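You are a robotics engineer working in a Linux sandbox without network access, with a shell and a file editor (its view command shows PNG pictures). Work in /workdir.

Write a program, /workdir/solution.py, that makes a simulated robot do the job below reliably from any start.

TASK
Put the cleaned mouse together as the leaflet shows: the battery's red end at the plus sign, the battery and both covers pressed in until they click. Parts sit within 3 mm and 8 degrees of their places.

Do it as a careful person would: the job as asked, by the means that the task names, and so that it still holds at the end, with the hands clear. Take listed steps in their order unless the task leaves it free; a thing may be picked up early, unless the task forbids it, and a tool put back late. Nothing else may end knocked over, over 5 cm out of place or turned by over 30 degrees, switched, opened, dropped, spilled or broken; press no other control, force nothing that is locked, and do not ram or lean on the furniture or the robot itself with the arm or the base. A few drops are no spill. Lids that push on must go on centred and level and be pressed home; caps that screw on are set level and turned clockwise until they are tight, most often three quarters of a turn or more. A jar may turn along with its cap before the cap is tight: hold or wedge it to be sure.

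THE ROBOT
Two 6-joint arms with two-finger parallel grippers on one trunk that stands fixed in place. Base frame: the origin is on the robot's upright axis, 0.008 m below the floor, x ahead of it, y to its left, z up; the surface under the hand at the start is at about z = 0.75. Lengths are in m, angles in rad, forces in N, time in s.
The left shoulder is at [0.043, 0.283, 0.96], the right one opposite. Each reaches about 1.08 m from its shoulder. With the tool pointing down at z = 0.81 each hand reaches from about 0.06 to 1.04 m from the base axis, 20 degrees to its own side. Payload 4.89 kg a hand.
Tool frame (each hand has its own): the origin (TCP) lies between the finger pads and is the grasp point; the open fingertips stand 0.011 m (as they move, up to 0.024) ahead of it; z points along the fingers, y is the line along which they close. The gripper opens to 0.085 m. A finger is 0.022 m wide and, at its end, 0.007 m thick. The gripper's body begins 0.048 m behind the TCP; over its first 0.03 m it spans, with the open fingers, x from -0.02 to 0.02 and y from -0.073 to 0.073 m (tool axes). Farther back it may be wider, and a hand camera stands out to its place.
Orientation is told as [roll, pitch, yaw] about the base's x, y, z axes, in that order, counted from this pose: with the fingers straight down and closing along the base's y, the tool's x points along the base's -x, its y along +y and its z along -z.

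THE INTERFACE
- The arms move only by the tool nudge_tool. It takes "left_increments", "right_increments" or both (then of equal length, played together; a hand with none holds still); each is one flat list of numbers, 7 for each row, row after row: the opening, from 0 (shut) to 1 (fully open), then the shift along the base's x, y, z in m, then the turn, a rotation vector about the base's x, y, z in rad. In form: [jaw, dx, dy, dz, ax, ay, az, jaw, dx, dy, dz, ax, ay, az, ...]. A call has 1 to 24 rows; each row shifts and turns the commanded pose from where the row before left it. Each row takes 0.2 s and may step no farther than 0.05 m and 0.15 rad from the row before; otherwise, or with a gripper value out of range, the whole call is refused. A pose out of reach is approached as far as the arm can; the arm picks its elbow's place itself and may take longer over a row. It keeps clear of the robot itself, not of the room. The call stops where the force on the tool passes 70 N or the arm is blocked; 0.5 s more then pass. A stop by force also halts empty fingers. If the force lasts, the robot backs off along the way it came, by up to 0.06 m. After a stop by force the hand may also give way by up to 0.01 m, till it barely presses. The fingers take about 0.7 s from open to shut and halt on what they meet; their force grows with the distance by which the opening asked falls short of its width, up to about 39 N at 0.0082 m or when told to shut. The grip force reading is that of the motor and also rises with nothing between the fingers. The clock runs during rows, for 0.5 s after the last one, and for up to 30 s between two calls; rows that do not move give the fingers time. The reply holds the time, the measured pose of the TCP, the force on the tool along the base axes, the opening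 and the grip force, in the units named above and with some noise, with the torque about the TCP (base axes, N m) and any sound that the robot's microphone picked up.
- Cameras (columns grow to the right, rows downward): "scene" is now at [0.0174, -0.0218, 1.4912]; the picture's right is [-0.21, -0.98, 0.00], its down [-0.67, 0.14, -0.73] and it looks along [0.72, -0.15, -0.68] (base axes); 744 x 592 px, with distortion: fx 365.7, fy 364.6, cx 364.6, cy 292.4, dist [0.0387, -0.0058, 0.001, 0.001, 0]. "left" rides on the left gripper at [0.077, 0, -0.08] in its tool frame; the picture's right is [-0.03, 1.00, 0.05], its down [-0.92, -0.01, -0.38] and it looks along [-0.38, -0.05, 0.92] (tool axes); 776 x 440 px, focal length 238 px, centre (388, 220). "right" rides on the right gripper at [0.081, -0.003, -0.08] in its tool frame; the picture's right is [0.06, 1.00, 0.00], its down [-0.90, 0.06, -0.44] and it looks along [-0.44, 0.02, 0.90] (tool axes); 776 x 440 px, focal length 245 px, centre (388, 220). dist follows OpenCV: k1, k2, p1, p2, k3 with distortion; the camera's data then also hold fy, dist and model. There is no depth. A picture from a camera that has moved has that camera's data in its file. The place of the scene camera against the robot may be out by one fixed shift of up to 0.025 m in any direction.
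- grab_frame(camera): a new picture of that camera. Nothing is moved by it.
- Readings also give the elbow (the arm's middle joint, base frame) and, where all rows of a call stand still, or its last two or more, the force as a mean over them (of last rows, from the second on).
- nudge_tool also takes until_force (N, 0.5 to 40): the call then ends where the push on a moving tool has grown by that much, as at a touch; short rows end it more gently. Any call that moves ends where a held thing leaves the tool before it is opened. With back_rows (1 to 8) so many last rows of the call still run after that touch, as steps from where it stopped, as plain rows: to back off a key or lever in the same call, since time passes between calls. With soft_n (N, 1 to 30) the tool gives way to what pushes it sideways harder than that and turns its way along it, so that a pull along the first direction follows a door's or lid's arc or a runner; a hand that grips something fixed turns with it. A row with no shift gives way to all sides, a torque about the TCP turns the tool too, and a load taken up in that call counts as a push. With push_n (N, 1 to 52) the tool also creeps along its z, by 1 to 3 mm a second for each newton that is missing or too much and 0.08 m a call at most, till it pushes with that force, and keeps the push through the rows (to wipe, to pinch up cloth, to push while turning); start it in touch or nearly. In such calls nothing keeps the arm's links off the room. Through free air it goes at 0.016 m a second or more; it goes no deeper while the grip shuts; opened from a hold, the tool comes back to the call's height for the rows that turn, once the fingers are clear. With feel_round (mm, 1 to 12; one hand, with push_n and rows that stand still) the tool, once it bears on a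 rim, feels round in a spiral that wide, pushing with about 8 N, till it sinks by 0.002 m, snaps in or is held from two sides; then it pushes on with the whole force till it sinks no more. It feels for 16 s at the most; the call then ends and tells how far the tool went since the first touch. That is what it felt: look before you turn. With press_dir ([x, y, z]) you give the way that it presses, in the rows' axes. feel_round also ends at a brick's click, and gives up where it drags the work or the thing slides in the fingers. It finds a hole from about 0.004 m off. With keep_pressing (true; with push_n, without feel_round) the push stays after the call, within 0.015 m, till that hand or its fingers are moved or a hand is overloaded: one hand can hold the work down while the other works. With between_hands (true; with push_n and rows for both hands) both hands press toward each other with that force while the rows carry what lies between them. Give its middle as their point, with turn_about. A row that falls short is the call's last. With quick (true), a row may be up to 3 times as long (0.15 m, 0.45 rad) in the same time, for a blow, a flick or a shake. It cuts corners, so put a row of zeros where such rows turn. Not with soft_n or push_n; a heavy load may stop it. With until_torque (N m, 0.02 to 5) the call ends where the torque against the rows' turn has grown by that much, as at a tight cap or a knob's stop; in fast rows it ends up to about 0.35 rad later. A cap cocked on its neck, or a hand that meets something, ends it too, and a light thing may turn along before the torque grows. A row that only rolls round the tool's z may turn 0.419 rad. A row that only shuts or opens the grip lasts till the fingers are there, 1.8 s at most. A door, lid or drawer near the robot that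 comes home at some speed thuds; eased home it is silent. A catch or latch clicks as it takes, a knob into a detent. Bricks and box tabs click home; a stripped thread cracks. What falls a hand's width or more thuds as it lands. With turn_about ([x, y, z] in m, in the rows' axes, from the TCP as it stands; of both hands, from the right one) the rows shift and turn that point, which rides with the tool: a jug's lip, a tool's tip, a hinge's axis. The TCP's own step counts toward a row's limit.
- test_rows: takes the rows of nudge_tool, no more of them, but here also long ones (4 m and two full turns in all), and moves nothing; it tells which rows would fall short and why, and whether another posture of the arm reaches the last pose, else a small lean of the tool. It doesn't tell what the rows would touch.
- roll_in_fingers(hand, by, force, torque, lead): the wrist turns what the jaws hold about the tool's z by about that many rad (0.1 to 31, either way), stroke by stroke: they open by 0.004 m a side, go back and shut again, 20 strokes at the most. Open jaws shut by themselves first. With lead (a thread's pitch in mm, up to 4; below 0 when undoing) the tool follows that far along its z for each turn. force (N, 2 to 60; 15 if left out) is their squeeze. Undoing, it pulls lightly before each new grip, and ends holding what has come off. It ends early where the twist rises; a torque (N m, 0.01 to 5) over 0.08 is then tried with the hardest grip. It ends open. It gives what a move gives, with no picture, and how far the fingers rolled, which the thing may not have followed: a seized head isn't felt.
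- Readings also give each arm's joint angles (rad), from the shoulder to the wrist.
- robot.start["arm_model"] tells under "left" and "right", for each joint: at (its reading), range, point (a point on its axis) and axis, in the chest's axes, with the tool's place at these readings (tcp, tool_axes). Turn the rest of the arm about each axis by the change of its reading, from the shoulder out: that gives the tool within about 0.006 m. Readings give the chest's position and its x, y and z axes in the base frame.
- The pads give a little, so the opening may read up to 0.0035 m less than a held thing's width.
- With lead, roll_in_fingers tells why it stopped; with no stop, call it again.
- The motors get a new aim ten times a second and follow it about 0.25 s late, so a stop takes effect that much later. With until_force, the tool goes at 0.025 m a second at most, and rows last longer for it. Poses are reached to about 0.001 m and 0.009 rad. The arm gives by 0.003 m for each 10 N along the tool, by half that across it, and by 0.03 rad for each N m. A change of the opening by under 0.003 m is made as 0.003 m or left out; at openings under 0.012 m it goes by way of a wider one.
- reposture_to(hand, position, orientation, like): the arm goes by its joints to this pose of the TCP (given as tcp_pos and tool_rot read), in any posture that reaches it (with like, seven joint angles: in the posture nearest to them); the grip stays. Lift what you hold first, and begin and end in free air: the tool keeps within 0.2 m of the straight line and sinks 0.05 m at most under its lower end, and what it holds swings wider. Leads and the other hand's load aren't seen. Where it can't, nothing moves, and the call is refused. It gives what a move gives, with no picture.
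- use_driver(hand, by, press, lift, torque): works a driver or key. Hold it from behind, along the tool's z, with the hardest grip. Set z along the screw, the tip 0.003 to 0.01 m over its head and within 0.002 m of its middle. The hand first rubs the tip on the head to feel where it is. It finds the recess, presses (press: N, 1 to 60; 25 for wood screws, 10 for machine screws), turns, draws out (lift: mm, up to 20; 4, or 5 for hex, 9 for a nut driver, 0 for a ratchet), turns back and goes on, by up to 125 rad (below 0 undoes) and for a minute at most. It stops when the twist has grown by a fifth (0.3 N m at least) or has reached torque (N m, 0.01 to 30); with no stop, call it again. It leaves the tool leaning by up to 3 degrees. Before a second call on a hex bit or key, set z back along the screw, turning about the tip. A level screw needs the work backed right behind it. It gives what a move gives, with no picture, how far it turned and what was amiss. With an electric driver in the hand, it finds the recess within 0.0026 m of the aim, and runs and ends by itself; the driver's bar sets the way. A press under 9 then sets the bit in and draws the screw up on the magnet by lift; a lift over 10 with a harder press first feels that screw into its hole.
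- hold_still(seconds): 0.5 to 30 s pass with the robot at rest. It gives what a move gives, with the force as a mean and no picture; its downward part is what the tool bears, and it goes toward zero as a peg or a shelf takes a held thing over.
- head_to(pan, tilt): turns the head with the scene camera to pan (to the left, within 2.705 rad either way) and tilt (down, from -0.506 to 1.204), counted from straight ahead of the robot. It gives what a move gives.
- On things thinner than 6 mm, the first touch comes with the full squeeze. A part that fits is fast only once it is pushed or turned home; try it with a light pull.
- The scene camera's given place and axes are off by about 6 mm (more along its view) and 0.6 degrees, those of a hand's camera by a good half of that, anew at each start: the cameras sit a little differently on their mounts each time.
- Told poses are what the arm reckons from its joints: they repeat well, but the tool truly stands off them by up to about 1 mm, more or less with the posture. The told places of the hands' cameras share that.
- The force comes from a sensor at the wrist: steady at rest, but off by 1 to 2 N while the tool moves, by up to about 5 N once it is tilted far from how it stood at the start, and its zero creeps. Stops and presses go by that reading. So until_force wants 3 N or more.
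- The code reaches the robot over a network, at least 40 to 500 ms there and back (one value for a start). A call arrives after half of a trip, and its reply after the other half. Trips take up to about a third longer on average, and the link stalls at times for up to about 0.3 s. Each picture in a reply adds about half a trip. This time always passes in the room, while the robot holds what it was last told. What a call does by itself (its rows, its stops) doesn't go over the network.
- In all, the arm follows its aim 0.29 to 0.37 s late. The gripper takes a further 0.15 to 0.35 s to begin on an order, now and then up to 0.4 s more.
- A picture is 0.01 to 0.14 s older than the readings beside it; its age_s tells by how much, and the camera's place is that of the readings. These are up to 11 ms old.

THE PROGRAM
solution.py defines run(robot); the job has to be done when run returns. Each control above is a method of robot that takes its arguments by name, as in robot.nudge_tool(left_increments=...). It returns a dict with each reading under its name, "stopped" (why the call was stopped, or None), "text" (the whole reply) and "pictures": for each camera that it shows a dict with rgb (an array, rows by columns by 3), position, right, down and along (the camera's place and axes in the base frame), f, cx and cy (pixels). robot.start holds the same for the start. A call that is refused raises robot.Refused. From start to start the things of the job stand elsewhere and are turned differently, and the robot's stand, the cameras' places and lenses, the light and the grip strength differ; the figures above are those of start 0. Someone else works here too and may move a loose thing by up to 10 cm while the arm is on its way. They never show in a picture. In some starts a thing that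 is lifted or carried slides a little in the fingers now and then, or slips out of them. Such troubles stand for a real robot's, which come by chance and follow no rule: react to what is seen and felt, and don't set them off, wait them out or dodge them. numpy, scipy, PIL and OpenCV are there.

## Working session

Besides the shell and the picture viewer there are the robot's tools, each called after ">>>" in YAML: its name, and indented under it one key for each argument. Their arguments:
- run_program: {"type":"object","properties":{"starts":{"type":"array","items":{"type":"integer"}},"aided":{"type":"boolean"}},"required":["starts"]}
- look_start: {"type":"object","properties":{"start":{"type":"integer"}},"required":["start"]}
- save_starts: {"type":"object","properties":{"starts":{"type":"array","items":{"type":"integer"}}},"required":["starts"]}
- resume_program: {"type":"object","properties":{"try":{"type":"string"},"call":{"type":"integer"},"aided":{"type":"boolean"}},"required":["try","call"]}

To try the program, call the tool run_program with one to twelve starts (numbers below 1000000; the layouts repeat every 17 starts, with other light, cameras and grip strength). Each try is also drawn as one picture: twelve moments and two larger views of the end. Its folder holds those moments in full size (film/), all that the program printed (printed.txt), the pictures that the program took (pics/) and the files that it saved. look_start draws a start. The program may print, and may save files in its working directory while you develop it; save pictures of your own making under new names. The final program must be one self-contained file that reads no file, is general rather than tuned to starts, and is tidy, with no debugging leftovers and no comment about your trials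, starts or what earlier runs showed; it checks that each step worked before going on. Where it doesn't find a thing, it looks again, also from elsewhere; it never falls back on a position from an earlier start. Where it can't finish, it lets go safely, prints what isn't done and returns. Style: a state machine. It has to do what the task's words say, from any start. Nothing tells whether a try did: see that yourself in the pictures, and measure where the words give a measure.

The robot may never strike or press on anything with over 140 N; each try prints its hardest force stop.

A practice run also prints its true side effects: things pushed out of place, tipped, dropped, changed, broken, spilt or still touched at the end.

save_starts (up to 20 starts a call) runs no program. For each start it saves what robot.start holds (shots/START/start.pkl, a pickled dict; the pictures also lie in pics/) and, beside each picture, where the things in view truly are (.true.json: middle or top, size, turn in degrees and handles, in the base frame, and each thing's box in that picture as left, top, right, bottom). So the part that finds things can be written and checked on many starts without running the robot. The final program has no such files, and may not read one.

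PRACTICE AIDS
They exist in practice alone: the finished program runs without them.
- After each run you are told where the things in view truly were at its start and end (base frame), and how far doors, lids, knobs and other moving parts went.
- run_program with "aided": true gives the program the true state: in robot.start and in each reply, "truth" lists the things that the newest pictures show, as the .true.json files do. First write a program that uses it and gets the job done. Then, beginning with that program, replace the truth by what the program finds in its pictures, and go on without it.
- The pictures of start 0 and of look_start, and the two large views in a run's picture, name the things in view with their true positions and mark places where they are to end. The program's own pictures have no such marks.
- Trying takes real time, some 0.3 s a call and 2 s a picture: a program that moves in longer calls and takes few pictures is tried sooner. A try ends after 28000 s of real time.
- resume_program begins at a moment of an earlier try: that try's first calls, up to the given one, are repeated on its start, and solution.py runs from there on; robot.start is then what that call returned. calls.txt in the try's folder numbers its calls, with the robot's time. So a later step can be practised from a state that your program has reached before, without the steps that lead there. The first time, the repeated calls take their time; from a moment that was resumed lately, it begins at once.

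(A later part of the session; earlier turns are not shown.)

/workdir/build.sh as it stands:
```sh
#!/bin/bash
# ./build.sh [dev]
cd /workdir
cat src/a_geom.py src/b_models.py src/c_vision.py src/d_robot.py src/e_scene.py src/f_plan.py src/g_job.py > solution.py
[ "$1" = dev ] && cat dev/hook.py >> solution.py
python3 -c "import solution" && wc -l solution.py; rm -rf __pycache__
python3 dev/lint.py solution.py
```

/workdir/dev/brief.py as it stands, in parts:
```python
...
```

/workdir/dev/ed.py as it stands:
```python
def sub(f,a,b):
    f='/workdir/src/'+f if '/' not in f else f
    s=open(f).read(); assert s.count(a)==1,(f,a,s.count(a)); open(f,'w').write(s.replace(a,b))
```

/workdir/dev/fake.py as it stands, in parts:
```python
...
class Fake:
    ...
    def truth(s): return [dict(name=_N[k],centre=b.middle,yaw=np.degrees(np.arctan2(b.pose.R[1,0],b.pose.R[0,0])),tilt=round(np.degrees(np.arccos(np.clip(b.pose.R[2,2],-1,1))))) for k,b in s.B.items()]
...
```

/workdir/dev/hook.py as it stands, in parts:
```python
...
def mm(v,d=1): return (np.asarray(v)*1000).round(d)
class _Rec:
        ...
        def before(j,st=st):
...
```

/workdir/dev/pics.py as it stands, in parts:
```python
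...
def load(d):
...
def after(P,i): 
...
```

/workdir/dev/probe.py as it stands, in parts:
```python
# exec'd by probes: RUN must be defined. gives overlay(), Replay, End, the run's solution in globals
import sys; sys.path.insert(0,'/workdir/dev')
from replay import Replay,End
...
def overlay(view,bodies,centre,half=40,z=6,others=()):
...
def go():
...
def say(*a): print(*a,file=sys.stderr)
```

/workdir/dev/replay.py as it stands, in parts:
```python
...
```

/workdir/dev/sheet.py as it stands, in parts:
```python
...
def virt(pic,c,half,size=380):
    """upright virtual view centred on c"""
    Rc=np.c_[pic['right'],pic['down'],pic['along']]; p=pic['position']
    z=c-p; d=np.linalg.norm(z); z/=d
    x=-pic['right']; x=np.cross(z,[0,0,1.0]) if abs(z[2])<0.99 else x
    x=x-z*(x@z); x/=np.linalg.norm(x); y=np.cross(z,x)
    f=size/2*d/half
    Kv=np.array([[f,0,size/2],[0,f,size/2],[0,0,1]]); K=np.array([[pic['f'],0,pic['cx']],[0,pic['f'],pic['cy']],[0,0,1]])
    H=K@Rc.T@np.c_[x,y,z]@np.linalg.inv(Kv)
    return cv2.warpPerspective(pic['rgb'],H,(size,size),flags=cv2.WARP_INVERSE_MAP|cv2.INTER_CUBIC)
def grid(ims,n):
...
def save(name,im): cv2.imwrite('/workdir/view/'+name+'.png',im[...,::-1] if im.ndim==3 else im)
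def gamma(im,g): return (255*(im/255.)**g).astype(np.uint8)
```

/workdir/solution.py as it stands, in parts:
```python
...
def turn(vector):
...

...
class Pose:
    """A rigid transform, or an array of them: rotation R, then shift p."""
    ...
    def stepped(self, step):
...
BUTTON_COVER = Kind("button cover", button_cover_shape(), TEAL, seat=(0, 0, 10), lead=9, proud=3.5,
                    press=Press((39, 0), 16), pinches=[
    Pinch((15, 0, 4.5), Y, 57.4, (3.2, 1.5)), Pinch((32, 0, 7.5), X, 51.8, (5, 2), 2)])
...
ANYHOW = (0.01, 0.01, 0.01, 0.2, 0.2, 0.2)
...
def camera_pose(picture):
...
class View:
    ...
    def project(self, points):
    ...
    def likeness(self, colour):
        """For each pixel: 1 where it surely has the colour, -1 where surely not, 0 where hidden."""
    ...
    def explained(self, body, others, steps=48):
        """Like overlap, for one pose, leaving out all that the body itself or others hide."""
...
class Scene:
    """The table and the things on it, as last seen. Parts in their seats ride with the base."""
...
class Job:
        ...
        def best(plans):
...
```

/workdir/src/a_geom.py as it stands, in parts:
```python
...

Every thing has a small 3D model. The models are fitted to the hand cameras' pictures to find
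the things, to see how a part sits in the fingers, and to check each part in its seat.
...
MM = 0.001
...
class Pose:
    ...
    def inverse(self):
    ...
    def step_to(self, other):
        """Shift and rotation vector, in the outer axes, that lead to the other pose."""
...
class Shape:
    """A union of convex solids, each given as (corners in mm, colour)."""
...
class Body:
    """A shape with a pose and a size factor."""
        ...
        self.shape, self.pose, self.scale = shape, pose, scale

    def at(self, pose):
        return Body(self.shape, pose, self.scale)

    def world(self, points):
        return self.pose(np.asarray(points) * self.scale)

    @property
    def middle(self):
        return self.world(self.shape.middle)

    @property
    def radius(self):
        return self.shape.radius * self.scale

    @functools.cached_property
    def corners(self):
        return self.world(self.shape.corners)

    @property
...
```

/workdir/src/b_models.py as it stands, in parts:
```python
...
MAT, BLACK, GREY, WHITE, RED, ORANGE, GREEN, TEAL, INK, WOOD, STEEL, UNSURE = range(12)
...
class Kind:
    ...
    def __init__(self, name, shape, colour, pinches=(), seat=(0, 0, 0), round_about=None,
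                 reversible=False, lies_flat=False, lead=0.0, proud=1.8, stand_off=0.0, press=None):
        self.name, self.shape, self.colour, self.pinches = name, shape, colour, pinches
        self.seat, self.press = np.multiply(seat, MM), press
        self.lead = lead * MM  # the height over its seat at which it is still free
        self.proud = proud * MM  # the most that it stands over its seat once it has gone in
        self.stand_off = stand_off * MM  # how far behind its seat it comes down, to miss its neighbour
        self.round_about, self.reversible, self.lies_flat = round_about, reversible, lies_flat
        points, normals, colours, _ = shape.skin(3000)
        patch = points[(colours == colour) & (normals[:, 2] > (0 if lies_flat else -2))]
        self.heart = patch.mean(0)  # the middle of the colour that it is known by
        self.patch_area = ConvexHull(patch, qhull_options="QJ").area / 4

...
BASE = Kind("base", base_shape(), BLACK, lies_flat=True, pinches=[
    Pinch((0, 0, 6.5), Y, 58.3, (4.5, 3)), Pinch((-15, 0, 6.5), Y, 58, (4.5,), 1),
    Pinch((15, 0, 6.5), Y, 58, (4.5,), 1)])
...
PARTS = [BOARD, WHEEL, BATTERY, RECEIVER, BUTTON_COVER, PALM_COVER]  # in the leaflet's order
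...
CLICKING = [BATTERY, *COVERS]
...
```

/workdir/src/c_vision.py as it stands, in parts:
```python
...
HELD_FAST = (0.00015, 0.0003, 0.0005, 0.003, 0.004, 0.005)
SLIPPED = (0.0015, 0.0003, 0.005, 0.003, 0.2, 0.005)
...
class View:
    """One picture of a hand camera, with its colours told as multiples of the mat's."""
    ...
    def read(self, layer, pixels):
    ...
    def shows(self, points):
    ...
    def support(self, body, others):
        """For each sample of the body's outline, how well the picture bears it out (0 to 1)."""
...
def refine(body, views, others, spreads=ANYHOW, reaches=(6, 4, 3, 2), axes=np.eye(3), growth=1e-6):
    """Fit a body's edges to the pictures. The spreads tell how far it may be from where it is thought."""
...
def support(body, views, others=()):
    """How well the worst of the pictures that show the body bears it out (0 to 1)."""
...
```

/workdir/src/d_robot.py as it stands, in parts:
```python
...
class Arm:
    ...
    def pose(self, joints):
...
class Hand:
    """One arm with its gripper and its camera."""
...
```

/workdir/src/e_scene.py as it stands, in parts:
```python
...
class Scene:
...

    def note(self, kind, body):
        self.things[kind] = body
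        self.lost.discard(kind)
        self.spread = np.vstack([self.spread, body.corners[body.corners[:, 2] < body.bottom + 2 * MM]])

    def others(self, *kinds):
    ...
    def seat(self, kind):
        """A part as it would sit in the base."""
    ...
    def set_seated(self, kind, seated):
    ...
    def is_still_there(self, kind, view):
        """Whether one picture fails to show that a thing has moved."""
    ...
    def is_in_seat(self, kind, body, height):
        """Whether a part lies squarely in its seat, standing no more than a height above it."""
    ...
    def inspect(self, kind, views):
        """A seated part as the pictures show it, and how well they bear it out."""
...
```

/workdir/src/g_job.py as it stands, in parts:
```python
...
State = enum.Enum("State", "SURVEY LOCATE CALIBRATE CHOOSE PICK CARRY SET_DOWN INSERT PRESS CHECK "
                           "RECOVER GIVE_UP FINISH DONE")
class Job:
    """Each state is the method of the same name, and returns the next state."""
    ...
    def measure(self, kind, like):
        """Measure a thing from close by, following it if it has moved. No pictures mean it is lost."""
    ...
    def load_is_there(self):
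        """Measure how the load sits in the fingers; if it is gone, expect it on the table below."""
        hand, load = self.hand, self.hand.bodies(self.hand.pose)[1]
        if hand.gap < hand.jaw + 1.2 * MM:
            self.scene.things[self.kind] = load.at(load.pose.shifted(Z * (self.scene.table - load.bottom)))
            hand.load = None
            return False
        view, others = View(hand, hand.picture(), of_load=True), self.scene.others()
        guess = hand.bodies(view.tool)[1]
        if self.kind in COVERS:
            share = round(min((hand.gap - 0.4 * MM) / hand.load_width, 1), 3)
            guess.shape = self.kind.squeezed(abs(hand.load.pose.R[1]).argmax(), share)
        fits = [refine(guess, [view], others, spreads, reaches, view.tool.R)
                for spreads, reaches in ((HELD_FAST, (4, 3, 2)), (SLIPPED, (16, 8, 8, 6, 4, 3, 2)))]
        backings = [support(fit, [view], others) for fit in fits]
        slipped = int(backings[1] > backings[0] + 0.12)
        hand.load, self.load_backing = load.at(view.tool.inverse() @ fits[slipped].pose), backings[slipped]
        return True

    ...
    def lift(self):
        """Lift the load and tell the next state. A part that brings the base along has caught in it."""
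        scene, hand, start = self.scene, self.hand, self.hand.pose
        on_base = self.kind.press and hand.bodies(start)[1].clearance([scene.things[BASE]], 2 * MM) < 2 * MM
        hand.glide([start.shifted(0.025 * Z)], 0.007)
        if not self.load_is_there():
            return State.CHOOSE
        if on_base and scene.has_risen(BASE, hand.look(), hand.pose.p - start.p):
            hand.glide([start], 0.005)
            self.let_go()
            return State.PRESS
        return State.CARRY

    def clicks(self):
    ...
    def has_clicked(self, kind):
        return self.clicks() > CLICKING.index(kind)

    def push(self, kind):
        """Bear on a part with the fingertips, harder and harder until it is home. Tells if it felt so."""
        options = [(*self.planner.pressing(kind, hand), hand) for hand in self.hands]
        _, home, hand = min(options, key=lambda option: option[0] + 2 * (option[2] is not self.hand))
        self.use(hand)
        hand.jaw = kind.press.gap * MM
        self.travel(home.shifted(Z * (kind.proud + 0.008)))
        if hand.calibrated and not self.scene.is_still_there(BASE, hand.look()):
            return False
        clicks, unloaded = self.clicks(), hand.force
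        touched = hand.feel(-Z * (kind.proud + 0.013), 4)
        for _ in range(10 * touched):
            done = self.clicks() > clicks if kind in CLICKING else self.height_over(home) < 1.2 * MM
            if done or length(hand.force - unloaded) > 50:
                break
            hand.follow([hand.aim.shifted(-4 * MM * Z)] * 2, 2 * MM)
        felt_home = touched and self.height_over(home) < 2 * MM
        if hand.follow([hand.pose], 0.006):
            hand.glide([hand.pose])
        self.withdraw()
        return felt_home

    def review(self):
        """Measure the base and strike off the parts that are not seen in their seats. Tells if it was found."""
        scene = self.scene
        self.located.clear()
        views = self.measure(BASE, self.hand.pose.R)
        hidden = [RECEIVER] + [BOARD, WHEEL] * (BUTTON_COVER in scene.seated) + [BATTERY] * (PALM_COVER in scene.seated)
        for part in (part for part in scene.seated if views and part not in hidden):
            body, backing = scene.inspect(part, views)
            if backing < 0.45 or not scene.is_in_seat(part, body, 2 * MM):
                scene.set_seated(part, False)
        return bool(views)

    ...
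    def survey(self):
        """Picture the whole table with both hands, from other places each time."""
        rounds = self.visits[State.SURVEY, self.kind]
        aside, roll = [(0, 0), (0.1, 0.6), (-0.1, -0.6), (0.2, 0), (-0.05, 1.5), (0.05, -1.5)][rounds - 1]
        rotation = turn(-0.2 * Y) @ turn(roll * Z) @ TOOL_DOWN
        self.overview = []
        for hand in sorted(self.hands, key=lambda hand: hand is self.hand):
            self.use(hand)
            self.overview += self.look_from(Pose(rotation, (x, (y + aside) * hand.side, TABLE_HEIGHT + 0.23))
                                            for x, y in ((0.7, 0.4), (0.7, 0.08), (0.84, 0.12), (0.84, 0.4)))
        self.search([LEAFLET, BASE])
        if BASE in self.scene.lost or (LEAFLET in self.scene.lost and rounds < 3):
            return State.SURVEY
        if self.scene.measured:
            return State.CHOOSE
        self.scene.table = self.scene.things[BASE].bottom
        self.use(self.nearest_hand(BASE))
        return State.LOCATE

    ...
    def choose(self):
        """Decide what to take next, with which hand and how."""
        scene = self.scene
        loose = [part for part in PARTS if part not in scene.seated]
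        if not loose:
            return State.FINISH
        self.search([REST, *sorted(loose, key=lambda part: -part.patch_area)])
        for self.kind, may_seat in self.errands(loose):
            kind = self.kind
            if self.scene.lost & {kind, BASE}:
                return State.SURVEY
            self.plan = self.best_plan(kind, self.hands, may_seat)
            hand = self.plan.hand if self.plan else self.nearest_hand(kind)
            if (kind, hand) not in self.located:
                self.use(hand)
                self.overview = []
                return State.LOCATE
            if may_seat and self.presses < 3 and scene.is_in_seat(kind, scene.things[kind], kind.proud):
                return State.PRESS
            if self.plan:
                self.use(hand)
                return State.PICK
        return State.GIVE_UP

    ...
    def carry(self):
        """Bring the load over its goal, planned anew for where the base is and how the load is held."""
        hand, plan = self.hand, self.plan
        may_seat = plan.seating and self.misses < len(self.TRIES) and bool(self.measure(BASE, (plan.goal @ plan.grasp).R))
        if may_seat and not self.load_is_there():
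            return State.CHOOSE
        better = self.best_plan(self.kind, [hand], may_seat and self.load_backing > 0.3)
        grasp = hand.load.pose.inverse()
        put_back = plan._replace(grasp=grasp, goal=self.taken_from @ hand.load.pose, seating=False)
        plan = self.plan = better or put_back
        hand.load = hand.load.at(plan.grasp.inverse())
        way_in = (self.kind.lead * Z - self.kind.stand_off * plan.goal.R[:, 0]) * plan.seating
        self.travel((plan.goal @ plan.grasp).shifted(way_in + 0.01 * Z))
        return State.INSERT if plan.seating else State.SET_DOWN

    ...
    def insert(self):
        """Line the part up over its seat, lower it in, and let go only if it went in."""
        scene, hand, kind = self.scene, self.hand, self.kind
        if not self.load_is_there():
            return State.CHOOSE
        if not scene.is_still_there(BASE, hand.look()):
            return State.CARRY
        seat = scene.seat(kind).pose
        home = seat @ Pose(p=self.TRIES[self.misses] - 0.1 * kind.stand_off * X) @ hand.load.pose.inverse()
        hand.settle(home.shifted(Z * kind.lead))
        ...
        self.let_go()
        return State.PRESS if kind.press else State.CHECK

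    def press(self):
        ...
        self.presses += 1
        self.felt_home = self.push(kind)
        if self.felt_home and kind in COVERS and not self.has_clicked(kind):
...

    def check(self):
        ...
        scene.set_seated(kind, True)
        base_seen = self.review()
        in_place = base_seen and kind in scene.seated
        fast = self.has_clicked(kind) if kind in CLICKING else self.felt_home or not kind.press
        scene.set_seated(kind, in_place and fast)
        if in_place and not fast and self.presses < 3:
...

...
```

```bash
cd /workdir && export OMP_NUM_THREADS=1 OPENBLAS_NUM_THREADS=1 && cat > /tmp/e.py <<'EOF'
import sys; sys.path.insert(0,'/workdir/dev')
from ed import sub
J='g_job.py'
sub(J,"return State.PRESS if kind.press else State.CHECK","return State.PRESS")
sub(J,"self.felt_home = self.push(kind)","self.felt_home = not kind.press or self.push(kind)")
sub(J,'''        base_seen = self.review()
        in_place = base_seen and kind in scene.seated
        fast = self.has_clicked(kind) if kind in CLICKING else self.felt_home or not kind.press
''','''        if not self.review(self.hand.pose.R):
            return State.SURVEY
        in_place, fast = kind in scene.seated, self.has_clicked(kind) if kind in CLICKING else self.felt_home
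''')
sub(J,'''    def review(self):''','''    def review(self, like):''')
sub(J,'''        views = self.measure(BASE, self.hand.pose.R)
''','''        views = self.measure(BASE, like)
''')
sub(J,'''        for part in (part for part in scene.seated if views and part not in hidden):
            body, backing = scene.inspect(part, views)
            if backing < 0.45 or not scene.is_in_seat(part, body, 2 * MM):
                scene.set_seated(part, False)
''','''        for part in scene.seated:
            if part not in hidden and sum(view.shows(scene.seat(part).middle) for view in views) > 1:
                body, backing = scene.inspect(part, views)
                if backing < 0.4 or not scene.is_in_seat(part, body, 2 * MM if self.is_fast(part) else part.proud):
                    scene.set_seated(part, False)
''')
sub(J,"in_place, fast = kind in scene.seated, self.has_clicked(kind) if kind in CLICKING else self.felt_home","in_place, fast = kind in scene.seated, self.has_clicked(kind) or (self.felt_home and kind not in CLICKING)")
sub(J,"2 * MM if self.is_fast(part) else part.proud","2 * MM if self.has_clicked(part) else part.proud")
sub(J,"return self.clicks() > CLICKING.index(kind)","return kind in CLICKING[:max(self.clicks(), 0)]")
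sub(J,'''        may_seat = plan.seating and self.misses < len(self.TRIES) and bool(self.measure(BASE, (plan.goal @ plan.grasp).R))
''','''        may_seat = (plan.seating and self.misses < len(self.TRIES) and self.review((plan.goal @ plan.grasp).R)
                    and self.scene.loose[0] is self.kind)
''')
sub(J,'''        loose = [part for part in PARTS if part not in scene.seated]
''','''        loose = scene.loose
''')
sub(J,'''        if self.scene.measured:
            return State.CHOOSE
''','''        if self.scene.measured:
            return State.CHECK if self.kind in self.scene.seated else State.CHOOSE
''')
sub(J,"hand) for hand in self.hands]\n        _, home","hand) for hand in self.hands if hand.calibrated]\n        _, home")
sub(J,"if hand.calibrated and not self.scene.is_still_there(BASE","if not self.scene.is_still_there(BASE")
sub('e_scene.py','''    def note(self, kind, body):''','''    @property
    def loose(self):
        return [part for part in PARTS if part not in self.seated]

    def note(self, kind, body):''')
sub('b_models.py','proud=1.8','proud=2.0')
EOF
python3 /tmp/e.py && ./build.sh dev && cat > /tmp/p1.py <<'EOF'
RUN='/workdir/runs/012_start5'
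exec(open('/workdir/dev/probe.py').read())
ims=[]
ol=Job.load_is_there; op=Hand.picture
def pic(h): h.lastpic=op(h); return h.lastpic
Hand.picture=pic
def lit(j):
    h=j.hand; before=h.load.pose; r=ol(j)
    if j.kind.colour==TEAL:
        v=View(h,h.lastpic,of_load=True); others=j.scene.others(); k=j.kind
        for off in (0,0.4):
            sh=min((h.gap-off*MM)/j.plan.width,1); S=Shape([(c*[1,sh,1],col) for c,col in k.shape.solids]); g=Body(S,v.tool@before,h.load.scale)
            for sp,re_ in ((HELD_FAST,(4,3,2)),(SLIPPED,(16,8,8,6,4,3,2))):
                f=refine(g,[v],others,sp,re_,v.tool.R); say(k.name,off,'%.3f'%sh,'sup %.2f'%support(f,[v],others),mm(before.step_to(v.tool.inverse()@f.pose)))
    return r
Job.load_is_there=lit
go()
EOF
(python3 /tmp/p1.py & python3 dev/fake.py 1 drop=6 > /tmp/f1 2>&1; wait); python3 dev/brief.py /tmp/f1
```

```text
1864 solution.py
f1  | base/L: SURVEY l CAL | brd/L: l P c I p k | whl/L: l P c I p k | bat/L: l P c DOWN l P c I p(snap) k | rcv/L: l P c I p k | BTN/R: l CAL l P c RECOVER(GONE) l P c DOWN | BTN/L: l P c I p(snap) k | PLM/L: l P c I p(snap) k FIN  => The mouse is put together.  => RESULT ['1', 'drop=6'] OK picks 9 76s
button cover 0 0.953 sup 0.90 [-0.4  0.1 -0.4  0.3  4.4  1.1]
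button cover 0 0.953 sup 0.91 [-0.8  0.2  0.   0.3  2.7  1.7]
button cover 0.4 0.946 sup 0.89 [-0.2  0.2 -0.6  0.6  5.5  2.2]
button cover 0.4 0.946 sup 0.90 [-0.3  0.2 -0.8  0.5 10.5  1.8]
button cover 0 0.953 sup 0.60 [ 0.3  0.  -0.6 -0.  -1.4 -0. ]
button cover 0 0.953 sup 0.85 [ 3.3  0.1 -5.2 -0.2 56.1  1.1]
button cover 0.4 0.946 sup 0.56 [ 0.3  0.  -0.5 -0.2 -2.1  0. ]
button cover 0.4 0.946 sup 0.85 [ 3.8  0.  -6.  -0.1 64.3  1.2]
button cover 0 0.998 sup 0.54 [ 0.3 -0.1 -0.6  1.5 -6.7  0.9]
button cover 0 0.998 sup 0.84 [ 3.9  0.  -5.8  0.3 47.1  3.1]
button cover 0.4 0.991 sup 0.49 [ 0.3 -0.1 -0.6  1.5 -7.3  1.3]
button cover 0.4 0.991 sup 0.84 [ 4.3 -0.  -6.4  0.4 53.7  2.7]
palm cover 0 0.965 sup 0.85 [ 0.1  0.2  0.1 -0.4 -1.9  1.9]
palm cover 0 0.965 sup 0.86 [  0.1   0.2  -0.1  -0.2 -17.8   1.6]
palm cover 0.4 0.957 sup 0.86 [ 0.3  0.2 -0.1 -0.3 -1.9  1.9]
palm cover 0.4 0.957 sup 0.87 [ 0.5  0.2 -0.2 -0.3 -1.6  1.8]
palm cover 0 0.965 sup 0.89 [ 0.2  0.4 -0.4 -0.8 -2.5 -0.2]
palm cover 0 0.965 sup 0.90 [  0.2   0.4  -0.7  -0.8 -22.8   0.7]
palm cover 0.4 0.957 sup 0.87 [ 0.4  0.4 -0.6 -0.8 -2.5  0. ]
palm cover 0.4 0.957 sup 0.90 [ 0.6  0.4 -0.8 -0.9 -4.6 -0.3]
palm cover 0 1.000 sup 0.79 [ 0.3  0.6 -0.7  0.1 -3.1  2.1]
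palm cover 0 1.000 sup 0.86 [  0.4   0.6  -1.4  -0.1 -43.1   2.8]
palm cover 0.4 0.995 sup 0.78 [ 0.4  0.6 -1.   0.  -3.2  2.4]
palm cover 0.4 0.995 sup 0.85 [  0.6   0.6  -1.5  -0.  -32.    2.6]
```

```bash
cd /workdir && python3 - <<'EOF'
import sys; sys.path.insert(0,'/workdir/dev')
from ed import sub
sub('g_job.py',"(hand.gap - 0.4 * MM) / hand.load_width","hand.gap / hand.load_width")
EOF
./build.sh dev; rm -rf runs/013_start0 runs/010* runs/011*
```

```text
1864 solution.py
```

>>> run_program:
  starts: [8,9,10,11,12,13,14,15,16,0]
  aided: true

```text
start 8: the program ran to its end; ended at 634 s after 336 calls; force stops 0; side effects: none; picture: runs/014_start8/film.png
truly, at the start (base frame, m): mouse base middle [0.758, -0.169, 0.745], turned -173.0 degrees; circuit board middle [0.934, 0.124, 0.764], turned -160.0 degrees; scroll wheel middle [0.701, 0.137, 0.749], turned 59.0 degrees; mouse receiver middle [0.771, -0.036, 0.748], turned -25.0 degrees; mouse battery middle [0.904, -0.08, 0.745], turned -161.0 degrees; button cover middle [0.814, -0.501, 0.751], turned 57.0 degrees; palm cover middle [0.861, -0.281, 0.752], turned -137.0 degrees
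truly, at the end (base frame, m): mouse base middle [0.763, -0.168, 0.745], turned -173.0 degrees; circuit board middle [0.734, -0.171, 0.751], turned -173.0 degrees; scroll wheel middle [0.73, -0.171, 0.759], turned 7.0 degrees; mouse receiver middle [0.787, -0.18, 0.751], turned 7.0 degrees; mouse battery middle [0.786, -0.161, 0.748], turned -173.0 degrees; button cover middle [0.732, -0.171, 0.761], turned -173.0 degrees; palm cover middle [0.788, -0.165, 0.761], turned -174.0 degrees

start 9: the program ran to its end; ended at 937 s after 454 calls; force stops 0; side effects: none; picture: runs/014_start9/film.png
truly, at the start (base frame, m): mouse base middle [0.775, 0.183, 0.756], turned -97.0 degrees; circuit board middle [0.569, 0.319, 0.758], turned -106.0 degrees; scroll wheel middle [0.877, 0.171, 0.759], turned -117.0 degrees; mouse receiver middle [0.908, 0.254, 0.759], turned -136.0 degrees; mouse battery middle [0.779, 0.259, 0.762], turned -104.0 degrees; button cover middle [0.904, -0.099, 0.762], turned -121.0 degrees; palm cover middle [0.793, -0.085, 0.762], turned -83.0 degrees; parts rest middle [0.676, 0.415, 0.756], turned -137.0 degrees
truly, at the end (base frame, m): mouse base middle [0.775, 0.182, 0.756], turned -97.0 degrees; circuit board middle [0.771, 0.152, 0.762], turned -97.0 degrees; scroll wheel middle [0.771, 0.149, 0.77], turned 84.0 degrees; mouse receiver middle [0.794, 0.204, 0.762], turned -97.0 degrees; mouse battery middle [0.774, 0.207, 0.758], turned -96.0 degrees; button cover middle [0.876, -0.014, 0.774], turned -126.0 degrees; palm cover middle [0.793, -0.085, 0.762], turned -83.0 degrees; parts rest middle [0.676, 0.415, 0.756], turned -137.0 degrees

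start 10: the program ran to its end; ended at 707 s after 365 calls; force stops 0; side effects: none; picture: runs/014_start10/film.png
truly, at the start (base frame, m): mouse base middle [0.878, 0.016, 0.748], turned -40.0 degrees; circuit board middle [0.708, 0.196, 0.751], turned 176.0 degrees; scroll wheel middle [0.809, -0.128, 0.751], turned -63.0 degrees; mouse receiver middle [0.725, -0.087, 0.751], turned 142.0 degrees; mouse battery middle [0.845, 0.059, 0.76], turned 150.0 degrees; button cover middle [0.621, -0.228, 0.754], turned 132.0 degrees; palm cover middle [0.815, -0.349, 0.754], turned 174.0 degrees; parts rest middle [0.841, 0.208, 0.748], turned -71.0 degrees
truly, at the end (base frame, m): mouse base middle [0.682, -0.151, 0.748], turned -40.0 degrees; circuit board middle [0.705, -0.17, 0.754], turned -40.0 degrees; scroll wheel middle [0.708, -0.172, 0.762], turned -39.0 degrees; mouse receiver middle [0.674, -0.123, 0.754], turned 141.0 degrees; button cover middle [0.707, -0.171, 0.764], turned -40.0 degrees; palm cover middle [0.662, -0.134, 0.765], turned -39.0 degrees

start 11: the program ran to its end; ended at 582 s after 293 calls; force stops 0; side effects: none; picture: runs/014_start11/film.png
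truly, at the start (base frame, m): mouse base middle [0.841, 0.262, 0.752], turned 157.0 degrees; circuit board middle [0.657, 0.258, 0.756], turned 69.0 degrees; scroll wheel middle [0.642, 0.317, 0.756], turned 86.0 degrees; mouse receiver middle [0.757, 0.613, 0.755], turned -133.0 degrees; mouse battery middle [0.85, 0.425, 0.752], turned -92.0 degrees; button cover middle [0.787, 0.152, 0.759], turned 36.0 degrees; palm cover middle [0.809, -0.008, 0.759], turned 77.0 degrees; parts rest middle [0.701, 0.465, 0.753], turned -131.0 degrees
truly, at the end (base frame, m): mouse base middle [0.844, 0.26, 0.752], turned 157.0 degrees; circuit board middle [0.815, 0.272, 0.759], turned 157.0 degrees; scroll wheel middle [0.811, 0.273, 0.767], turned -23.0 degrees; button cover middle [0.813, 0.273, 0.769], turned 157.0 degrees; palm cover middle [0.869, 0.249, 0.77], turned 157.0 degrees; parts rest middle [0.701, 0.465, 0.753], turned -131.0 degrees

start 12: the program ran to its end; ended at 570 s after 317 calls; force stops 0; side effects: none; picture: runs/014_start12/film.png
truly, at the start (base frame, m): mouse base middle [0.898, 0.114, 0.74], turned -96.0 degrees; circuit board middle [0.882, 0.382, 0.743], turned -157.0 degrees; scroll wheel middle [0.883, 0.517, 0.743], turned 71.0 degrees; mouse receiver middle [0.803, 0.169, 0.742], turned 32.0 degrees; mouse battery middle [0.63, 0.337, 0.754], turned 103.0 degrees; button cover middle [0.697, 0.213, 0.745], turned 132.0 degrees; palm cover middle [0.726, -0.039, 0.746], turned -6.0 degrees; parts rest middle [0.636, 0.345, 0.74], turned -57.0 degrees
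truly, at the end (base frame, m): mouse base middle [0.731, 0.078, 0.74], turned -96.0 degrees; circuit board middle [0.729, 0.05, 0.746], turned -96.0 degrees; scroll wheel middle [0.728, 0.047, 0.753], turned -96.0 degrees; button cover middle [0.728, 0.048, 0.755], turned -96.0 degrees; palm cover middle [0.734, 0.103, 0.755], turned -96.0 degrees; parts rest middle [0.636, 0.345, 0.74], turned -57.0 degrees

start 13: the program ran to its end; ended at 520 s after 279 calls; force stops 0; side effects: none; picture: runs/014_start13/film.png
truly, at the start (base frame, m): mouse base middle [0.831, -0.323, 0.754], turned -115.0 degrees; circuit board middle [0.78, -0.411, 0.757], turned -20.0 degrees; scroll wheel middle [0.993, -0.042, 0.758], turned -5.0 degrees; mouse receiver middle [0.935, -0.259, 0.757], turned 79.0 degrees; mouse battery middle [0.831, -0.005, 0.77], turned 154.0 degrees; button cover middle [0.853, -0.505, 0.76], turned 60.0 degrees; palm cover middle [0.681, -0.422, 0.761], turned -131.0 degrees; parts rest middle [0.826, 0.001, 0.755], turned -106.0 degrees
truly, at the end (base frame, m): mouse base middle [0.831, -0.321, 0.754], turned -114.0 degrees; scroll wheel middle [0.818, -0.352, 0.768], turned -115.0 degrees; button cover middle [0.818, -0.35, 0.77], turned -114.0 degrees; palm cover middle [0.842, -0.297, 0.771], turned -114.0 degrees

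start 14: the program ran to its end; ended at 758 s after 376 calls; force stops 0; side effects: none; picture: runs/014_start14/film.png
truly, at the start (base frame, m): mouse base middle [0.849, -0.157, 0.742], turned -73.0 degrees; circuit board middle [0.823, 0.126, 0.746], turned 85.0 degrees; scroll wheel middle [0.846, -0.031, 0.746], turned 44.0 degrees; mouse receiver middle [0.955, 0.271, 0.745], turned 13.0 degrees; mouse battery middle [1.017, 0.067, 0.742], turned -63.0 degrees; button cover middle [0.928, -0.511, 0.749], turned 8.0 degrees; palm cover middle [0.862, -0.281, 0.749], turned -42.0 degrees
truly, at the end (base frame, m): mouse base middle [0.85, -0.155, 0.742], turned -73.0 degrees; circuit board middle [0.858, -0.184, 0.749], turned -73.0 degrees; scroll wheel middle [0.86, -0.187, 0.757], turned -73.0 degrees; mouse receiver middle [0.858, -0.127, 0.748], turned -73.0 degrees; mouse battery middle [0.839, -0.132, 0.745], turned -74.0 degrees; button cover middle [0.859, -0.186, 0.759], turned -73.0 degrees; palm cover middle [0.842, -0.129, 0.759], turned -73.0 degrees

start 15: the program ran to its end; ended at 633 s after 342 calls; force stops 0; side effects: none; picture: runs/014_start15/film.png
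truly, at the start (base frame, m): mouse base middle [0.729, 0.046, 0.74], turned 83.0 degrees; circuit board middle [0.697, 0.187, 0.743], turned 33.0 degrees; scroll wheel middle [0.827, 0.056, 0.744], turned 89.0 degrees; mouse receiver middle [0.714, 0.385, 0.743], turned 107.0 degrees; mouse battery middle [0.929, 0.101, 0.74], turned 113.0 degrees; button cover middle [0.797, -0.075, 0.746], turned 80.0 degrees; palm cover middle [0.898, -0.165, 0.747], turned 94.0 degrees; parts rest middle [0.85, 0.318, 0.741], turned -110.0 degrees
truly, at the end (base frame, m): mouse base middle [0.731, 0.045, 0.74], turned 83.0 degrees; circuit board middle [0.735, 0.076, 0.747], turned 83.0 degrees; scroll wheel middle [0.736, 0.08, 0.755], turned 83.0 degrees; mouse receiver middle [0.711, 0.023, 0.746], turned 83.0 degrees; mouse battery middle [0.731, 0.019, 0.743], turned 83.0 degrees; button cover middle [0.735, 0.078, 0.757], turned 82.0 degrees; palm cover middle [0.727, 0.018, 0.758], turned 82.0 degrees

start 16: the program ran to its end; ended at 671 s after 330 calls; force stops 0; side effects: none; picture: runs/014_start16/film.png
truly, at the start (base frame, m): mouse base middle [0.725, -0.091, 0.759], turned 92.0 degrees; circuit board middle [0.972, 0.254, 0.762], turned 167.0 degrees; scroll wheel middle [0.875, -0.119, 0.763], turned -77.0 degrees; mouse receiver middle [0.727, 0.16, 0.762], turned 164.0 degrees; mouse battery middle [0.873, -0.026, 0.758], turned -102.0 degrees; button cover middle [0.685, -0.425, 0.765], turned -173.0 degrees; palm cover middle [0.793, -0.239, 0.766], turned -55.0 degrees; parts rest middle [0.919, 0.155, 0.759], turned -69.0 degrees
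truly, at the end (base frame, m): mouse base middle [0.724, -0.092, 0.759], turned 91.0 degrees; circuit board middle [0.723, -0.06, 0.765], turned 92.0 degrees; button cover middle [0.723, -0.058, 0.776], turned 91.0 degrees; palm cover middle [0.724, -0.12, 0.776], turned 91.0 degrees

start 0: the program ran to its end; ended at 512 s after 284 calls; force stops 0; side effects: none; picture: runs/014_start0/film.png
truly, at the start (base frame, m): mouse base middle [0.816, -0.137, 0.757], turned 177.0 degrees; circuit board middle [0.758, 0.025, 0.76], turned -76.0 degrees; scroll wheel middle [0.942, -0.043, 0.76], turned -154.0 degrees; mouse receiver middle [0.761, -0.094, 0.76], turned -150.0 degrees; mouse battery middle [0.796, -0.054, 0.757], turned -36.0 degrees; button cover middle [0.856, -0.327, 0.763], turned -161.0 degrees; palm cover middle [0.675, -0.27, 0.763], turned 112.0 degrees; parts rest middle [0.814, 0.153, 0.757], turned -42.0 degrees
truly, at the end (base frame, m): mouse base middle [0.819, -0.136, 0.757], turned 178.0 degrees; circuit board middle [0.791, -0.135, 0.763], turned 178.0 degrees; scroll wheel middle [0.787, -0.134, 0.77], turned 178.0 degrees; mouse battery middle [0.842, -0.133, 0.759], turned 178.0 degrees; button cover middle [0.789, -0.135, 0.772], turned 177.0 degrees; palm cover middle [0.844, -0.137, 0.773], turned 178.0 degrees
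```

```bash
cd /workdir && python3 dev/brief.py 'runs/014*' | grep . ; awk '/PICK button cover/{f=1} f' runs/014_start9/printed.txt | grep -v "^      #.*|  *$" | head -50 | cut -c1-160
```

```text
014_start0  | base/L: SURVEY | base/R: l CAL | brd/R: l P c I p k | whl/R: l P c I p k | bat/R: l P c I p(snap) k | rcv/R: l P c I p k | BTN/R: l P c I p(snap) k | PLM/R: l P c I p(snap) k FIN  => The mouse is put together.
014_start8  | base/L: SURVEY | base/R: l CAL | brd/L: l CAL l P c I p k | whl/R: l P c RECOVER(GONE) l P c I p k | bat/R: l P c I p(snap) k | rcv/R: l P c I p k | BTN/R: l P c I p(snap) k | PLM/R: l P c I p(snap) k FIN  => The mouse is put together.
014_start9  | base/L: SURVEY l CAL | bat/L: l P c DOWN | brd/L: l P c I p k | whl/L: l P c I p k | bat/L: l P c I p(snap) k | rcv/L: l P c I p k | BTN/R: l CAL l P c RECOVER(GONE) | BTN/L: l SURVEY | BTN/R: l SURVEY SURVEY SURVEY SURVEY SURVEY | BTN/L: l GIVEUP FIN  => Not done: button cover, palm cover not in place.
014_start10  | base/L: SURVEY l CAL | bat/L: l P RECOVER(GONE) l P c DOWN | base/L: l P c DOWN | brd/L: l P c RECOVER(GONE) l P c I p k | whl/L: l P c RECOVER(GONE) | whl/R: l CAL l p k | bat/R: l P c I p(snap) k | rcv/R: l P c I p k | BTN/R: l P c I p(snap) k | PLM/R: l P c I p(snap) k FIN  => The mouse is put together.
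014_start11  | base/L: SURVEY l CAL | brd/L: l P c I p k | whl/L: l P c I p k | bat/L: l P c I p(snap) k | rcv/L: l P c I p k | BTN/L: l P c I p(snap) k | PLM/L: l P c I p(snap) k FIN  => The mouse is put together.
014_start12  | base/L: SURVEY l CAL l P c DOWN | brd/L: l P c RECOVER(GONE) l P c I p k | whl/L: l P c I p k | bat/L: l P c I p(snap) k | rcv/L: l P c I p k | BTN/L: l P c I p(snap) k | PLM/L: l P c I p(snap) k FIN  => The mouse is put together.
014_start13  | base/L: SURVEY | base/R: l CAL | brd/R: l P c I p k | whl/R: l P c I p k | bat/R: l P c I p(snap) k | rcv/R: l P c I p k | BTN/R: l P c I p(snap) k | PLM/R: l P c I p(snap) k FIN  => The mouse is put together.
014_start14  | base/L: SURVEY | base/R: l CAL | brd/R: l P c I p k | whl/R: l P c I p k | bat/L: l CAL l P RECOVER(GONE) l P c I p(snap) | bat/R: k | rcv/L: l P c DOWN | rcv/R: l P c I p k | BTN/R: l P c RECOVER(GONE) l P c I p(snap) k | PLM/R: l P c I p(snap) k FIN  => The mouse is put together.
014_start15  | base/L: SURVEY l CAL | brd/L: l P c I p k | whl/L: l P c I p k | bat/L: l P c I p(snap) k | rcv/L: l P c I c I c I p k | BTN/L: l P c I p(snap) k | PLM/R: l CAL l P c I p(snap) k FIN  => The mouse is put together.
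014_start16  | base/L: SURVEY | base/R: l CAL | brd/L: l CAL l P c I p k | whl/R: l P c I p k | bat/R: l P c I p(snap) k | rcv/R: l P c I c I p k | BTN/R: l P c I p(snap) k | PLM/R: l P c I p(snap) k FIN  => The mouse is put together.
PICK button cover right #245 t=478
    load sup 0.76 d [-0.1  0.  -0.   0.6  2.2  0.5] gap 55.2 err [-0.4  0.3 -0.3] yaw -0 (true tilt 0)
CARRY button cover right #252 t=494
RECOVER button cover right #253 t=497
    load GONE
CHOOSE button cover right #254 t=499
    plan button cover left cost 2.5 SEAT w 57.7 open 77.7 tilt 11/0 tip [15.1  0.   3. ] goal [775. 182. 758.] 0.0s
LOCATE button cover left #256 t=507
    find button cover [880. -20. 771.] tilt 103 n 3 sup 0.16 err [ 3.7 -6.1 -2.9] yaw 132 (true tilt 90) 2.1s
    find button cover [882. -20. 766.] tilt 135 n 3 sup 0.17 err [ 5.8 -5.5 -7.7] yaw 84 (true tilt 90) 2.0s
    find button cover [886. -15. 758.] tilt 89 n 1 sup 0.66 err [  9.5  -1.1 -16.1] yaw 134 (true tilt 90) 1.3s
    find button cover [878. -13. 773.] tilt 91 n 3 sup 0.27 err [ 1.8  0.6 -0.7] yaw 131 (true tilt 90) 2.0s
    find button cover [876. -20. 769.] tilt 113 n 3 sup 0.21 err [-0.2 -6.3 -5.3] yaw 113 (true tilt 90) 2.1s
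SURVEY button cover left #288 t=570
CHOOSE button cover left #307 t=612
    find palm cover [793. -85. 762.] tilt 1 n 4 sup 0.96 err [ 0.2 -0.3  0.3] yaw -0 (true tilt 0) 2.4s
    find button cover [879. -24. 772.] tilt 111 n 4 sup 0.32 err [ 2.8 -9.6 -2.5] yaw 31 (true tilt 90) 3.1s
    plan button cover right cost 16.6 REST w 57.7 open 77.7 tilt 36/58 tip [10.   0.  10.9] goal [755.  56. 747.] 0.3s
LOCATE button cover right #308 t=622
    find button cover [880. -22. 769.] tilt 109 n 3 sup 0.22 err [ 3.7 -8.5 -5.1] yaw 135 (true tilt 90) 1.4s
    find button cover [880. -23. 767.] tilt 105 n 3 sup 0.23 err [ 4.1 -9.3 -7.4] yaw 129 (true tilt 90) 1.4s
    find button cover [878. -23. 769.] tilt 110 n 3 sup 0.25 err [ 2.4 -9.2 -4.9] yaw 133 (true tilt 90) 1.4s
    find button cover [876. -23. 772.] tilt 111 n 3 sup 0.19 err [-0.4 -9.2 -1.7] yaw 45 (true tilt 90) 1.4s
SURVEY button cover right #334 t=676
CHOOSE button cover right #353 t=715
    find palm cover [793. -85. 762.] tilt 2 n 4 sup 0.94 err [ 0.4  0.3 -0.2] yaw -0 (true tilt 0) 2.2s
    find button cover none 0.7s
SURVEY button cover right #353 t=715
CHOOSE button cover right #371 t=753
    find button cover [874. -24. 772.] tilt 111 n 4 sup 0.28 err [-1.9 -9.7 -1.8] yaw 76 (true tilt 90) 1.6s
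SURVEY button cover right #371 t=753
CHOOSE button cover right #389 t=788
    find button cover none 0.8s
SURVEY button cover right #389 t=788
CHOOSE button cover right #407 t=828
    find button cover none 1.0s
SURVEY button cover right #407 t=828
CHOOSE button cover right #425 t=867
    find button cover [875. -14. 773.] tilt 90 n 2 sup 0.52 err [-0.7  0.2 -0.5] yaw 132 (true tilt 90) 1.0s
    plan button cover left cost 12.9 REST w 52.1 open 72.1 tilt 37/52 tip [32.2  8.6 10.4] goal [818. 326. 748.] 0.4s
LOCATE button cover left #426 t=874
    find button cover [878. -21. 772.] tilt 106 n 3 sup 0.21 err [ 2.  -6.6 -1.5] yaw 117 (true tilt 90) 1.4s
    find button cover [875. -14. 774.] tilt 91 n 3 sup 0.24 err [-0.9 -0.2  0.4] yaw 131 (true tilt 90) 1.4s
    find button cover [877. -14. 773.] tilt 90 n 3 sup 0.31 err [ 0.8  0.3 -0.8] yaw 132 (true tilt 90) 1.3s
    find button cover [877. -21. 772.] tilt 107 n 3 sup 0.25 err [ 1.5 -6.8 -2. ] yaw 116 (true tilt 90) 1.4s
GIVE_UP button cover left #452 t=926
FINISH button cover left #452 t=926
Not done: button cover, palm cover not in place.
                                                                                                                                                                
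```

```bash
cd /workdir && cat > dev/around.py <<'EOF'
# around.py RUN name x,y,z half cols calls...   virtual views centred on a point
import sys; sys.path.insert(0,'/workdir/dev')
from pics import *
from sheet import virt,gamma
_,L,P=load(sys.argv[1]); c=np.array(list(map(float,sys.argv[3].split(',')))); ims=[]
for a in sys.argv[6:]:
    j,im,r=after(P,int(a)); p=dict(list(r['pictures'].values())[0],rgb=im); p['position']=np.array(p['position']); p['right']=np.array(p['right'])
    im=gamma(virt(p,c,float(sys.argv[4]),320),0.7); cv2.putText(im,str(j),(5,18),0,0.6,(255,255,0),2); ims.append(im)
save(sys.argv[2],grid(ims,int(sys.argv[5])))
EOF
python3 dev/around.py runs/014_start9 a 0.876,-0.014,0.774 0.045 4 258 260 262 276 278 280 310 312 314 322 324 328; grep -n -B3 -A8 "RECOVER scroll" runs/014_start10/printed.txt | cut -c1-170;  grep -h -B3 -A5 "RECOVER battery" runs/014_start1[04]/printed.txt | cut -c1-170
```

```text
105-    load sup 0.88 d [-0.  -0.1 -0.1  0.1 -0.  -0.2] gap 6.1 err [ 0.9  0.7 -0.1] yaw 1 (true tilt 5)
106-    plan scroll wheel left cost 0.0 SEAT w 7.0 open 6.1 tilt 15/0 tip [0.  0.2 4.7] goal [ 710. -172.  762.] 0.0s
107-      #161 [ 710.9 -172.   808.6] F [-0.3  0.8  0.5] gap 0.0 stopped in row 7 (left hand): the held thing left the tool;  | 
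108:RECOVER scroll wheel left #161 t=311
109-    load GONE
110-CHOOSE scroll wheel left #162 t=312
111-    plan scroll wheel none 39.3s
112-LOCATE scroll wheel right #164 t=351
113-    find scroll wheel [ 710. -171.  756.] tilt 1 n 3 sup 0.88 err [-0.2  1.4 -5.6] yaw -0 (true tilt 11) 0.6s
114-CALIBRATE scroll wheel right #170 t=360
115-    mount [-2.1  2.5 -5.3 -0.5 -3.8 -0.1] scale 1.0053 table 0.7404 err [ 0.2 -1.   0.2] yaw 0 (true tilt 11)
116-CHOOSE scroll wheel right #187 t=398
    plan battery left cost 5.2 REST w 14.1 open 34.1 tilt 3/0 tip [ 0.  0. -4.] goal [745.  75. 747.] 0.7s
PICK battery left #48 t=107
      #54 [846.5  59.3 804.9] F [-0.1 -0.1 -0.4] gap 8.2 stopped in row 5 (left hand): the held thing left the tool;  | 
RECOVER battery left #54 t=120
    load GONE
CHOOSE battery left #55 t=122
    plan battery left cost 11.5 REST w 14.1 open 20.1 tilt 3/0 tip [20.6  0.  -4. ] goal [745.  75. 747.] 6.6s
LOCATE battery left #55 t=122
    find battery [834.  68. 756.] tilt 24 n 2 sup 0.87 err [0.1 0.3 0.2] yaw -0 (true tilt 57) 0.8s
--
    plan battery left cost 11.1 SEAT w 14.3 open 34.3 tilt 45/45 tip [8.2 0.  2.4] goal [ 837. -133.  745.] 0.3s
PICK battery left #145 t=311
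      #151 [1012.2   75.3  785.7] F [ 0.4  0.5 -1.1] gap 6.9 stopped in row 5 (left hand): the held thing left the tool;  | 
RECOVER battery left #151 t=324
    load GONE
CHOOSE battery left #152 t=326
    plan battery left cost 11.1 SEAT w 14.3 open 34.3 tilt 45/45 tip [8.2 0.  2.4] goal [ 837. -133.  745.] 0.3s
LOCATE battery left #152 t=326
    find battery [1029.   72.  742.] tilt 0 n 3 sup 0.94 err [ 0.5  0.6 -0.3] yaw 0 (true tilt 111) 0.7s
```

View /workdir/view/a.png

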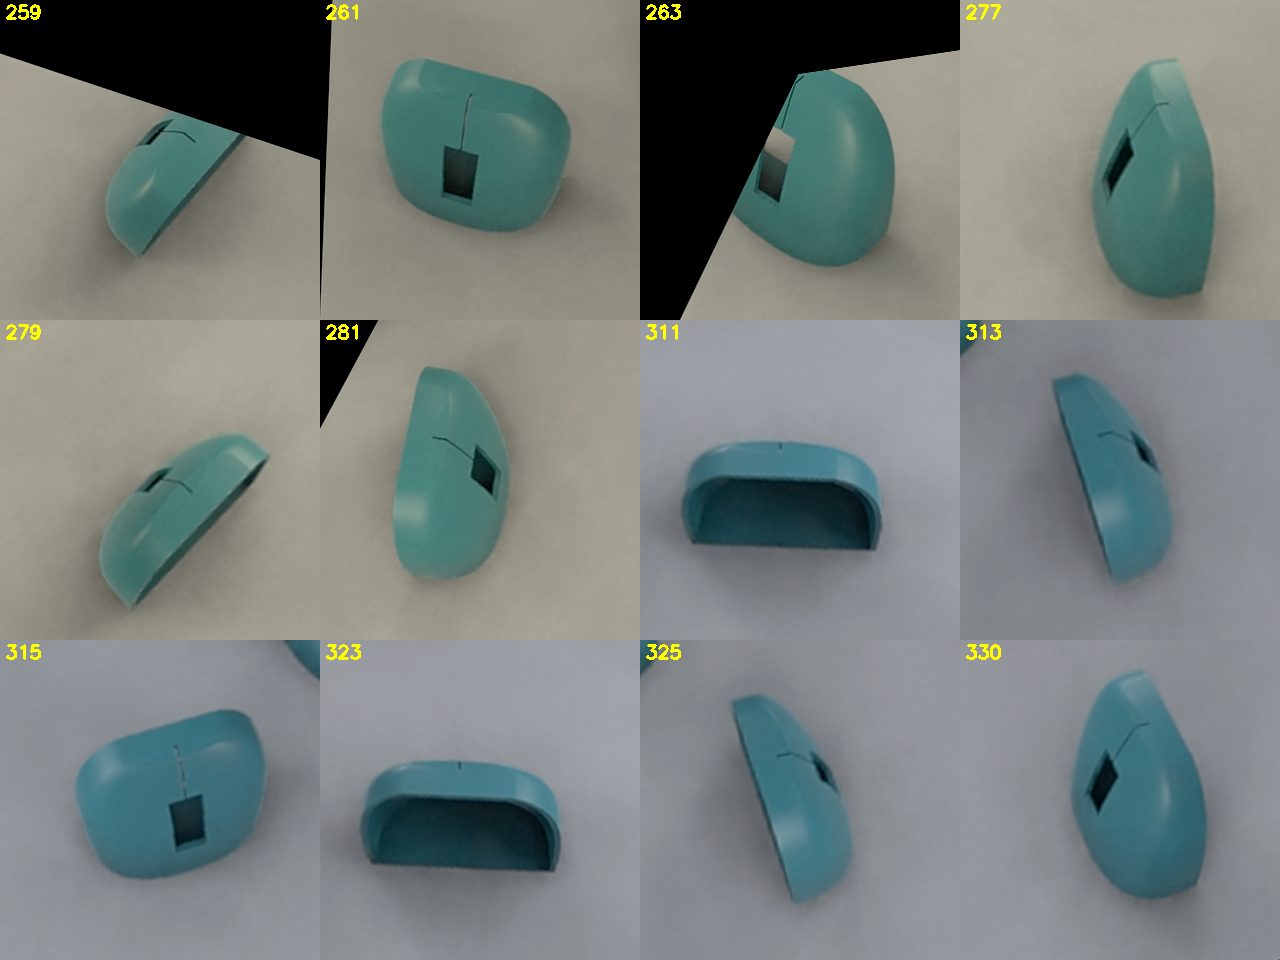

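```bash
cd /workdir && export OMP_NUM_THREADS=1 OPENBLAS_NUM_THREADS=1 && cat > dev/vlog.py <<'EOF'
# exec me: Views from a dev run's log with the CURRENT solution.  R=Run('runs/014_start9'); R.views(310,312); R.scene()
SOL='/workdir/solution.py'; RUN=''
exec(open('/workdir/dev/probe.py').read())
import pics as _pics
class Run:
    def __init__(s,d):
        s.d=d='/workdir/'+d; s.start,s.L,s.P=_pics.load(d); s.H={}; s.txt=txt=open(d+'/printed.txt').read()
        for h in ('left','right'):
            H=s.H[h]=Hand.__new__(Hand); H.name=h; H.clicks=0; H.load=None; H.tints=[]; H.mount_error=Pose(); H.calibrated=False; M=[]
            for i,(f,r) in s.P.items():
                if h in r['pictures']: H.note(s.before(i)); M.append(H.pose.inverse()@camera_pose(r['pictures'][h]))
            H.mount=M[0].stepped(np.median([M[0].step_to(m) for m in M],0))
            for m in re.finditer(r'CALIBRATE .* %s #.*\n(?:      .*\n)*    mount \[(.*?)\] scale (\S+) table (\S+)'%h,txt):
                H.mount_error=Pose().stepped(np.array(m[1].split(),float)*MM); H.calibrated=True; s.scale,s.table=float(m[2]),float(m[3])
            s.views(*[i for i in s.P if h in s.P[i][1]['pictures']][:4])
    def before(s,i): return next((r for n,k,r in s.L[:i][::-1] if n!='grab_frame' and r),s.start)
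    def views(s,*calls):
        out=[]
        for c in calls:
            j,im,r=_pics.after(s.P,c); (h,p),=r['pictures'].items(); s.H[h].note(s.before(j)); v=View(s.H[h],dict(p,rgb=im)); v.truth={t['name']:t for t in r.get('truth',[])}; v.call=j; out.append(v)
        return out
    def next(s,c,n=3): return s.views(*sorted(k for k in s.P if k>=c)[:n])
    def scene(s):
        sc=Scene(); sc.table,sc.scale,sc.measured=s.table,s.scale,True; return sc
def likeim(view,colour,centre,half=40,z=6):
    x0,y0=np.round(view.project(centre)).astype(int)-half
    return cv2.cvtColor(cv2.warpAffine((127+127*view.likeness(colour)).astype(np.uint8),np.float32([[z,0,-x0*z],[0,z,-y0*z]]),(2*half*z,2*half*z)),cv2.COLOR_GRAY2RGB)
EOF
cat > /tmp/p1.py <<'EOF'
exec(open('/workdir/dev/vlog.py').read())
R=Run('runs/014_start9'); V=R.views(277,279,281,311,313,315,323,325,330)
t=V[3].truth['button cover']; print(t)
k=BUTTON_COVER; best=None
for yaw in range(0,360,15):
    Rm=turn(Z*np.radians(yaw))@turn(-Y*np.pi/2); b=Body(k.shape,Pose(Rm,t['centre']-Rm@k.shape.middle*R.scale),R.scale)
    b=refine(b,V,[],ANYHOW,(8,6,4,3,2)); m=np.concatenate([v.support(b,[]) for v in V]).mean()
    if not best or m>best[0]: best=(m,b)
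b=best[1]; print(best[0],b.middle,b.pose.R.round(2),b.bottom-R.table,[v.support(b,[]).mean().round(2) for v in V],[round(v.explained(b,[])*1e6) for v in V])
save('a',grid([overlay(v,[b],b.middle,80,2) for v in V[1:6]]+[likeim(v,TEAL,b.middle,80,2) for v in V[1:6]],5))
EOF
python3 /tmp/p1.py
```

```text
{'name': 'button cover', 'centre': [0.876, -0.014, 0.774], 'size': [0.052, 0.058, 0.027], 'yaw': -126.0, 'tilt': 90, 'foot_top_z': [0.748, 0.8]}
0.9098835781269825 [ 0.87553657 -0.01393378  0.77420994] [[-0.01  0.99 -0.1 ]
 [-0.    0.1   0.99]
 [ 1.    0.01  0.  ]] -9.619296403529098e-05 [np.float64(0.85), np.float64(0.9), np.float64(0.89), np.float64(0.93), np.float64(0.91), np.float64(0.91), np.float64(0.96), np.float64(0.94), np.float64(0.9)] [1621, 974, 1470, -109, 1030, 1854, -119, 1042, 1765]
```

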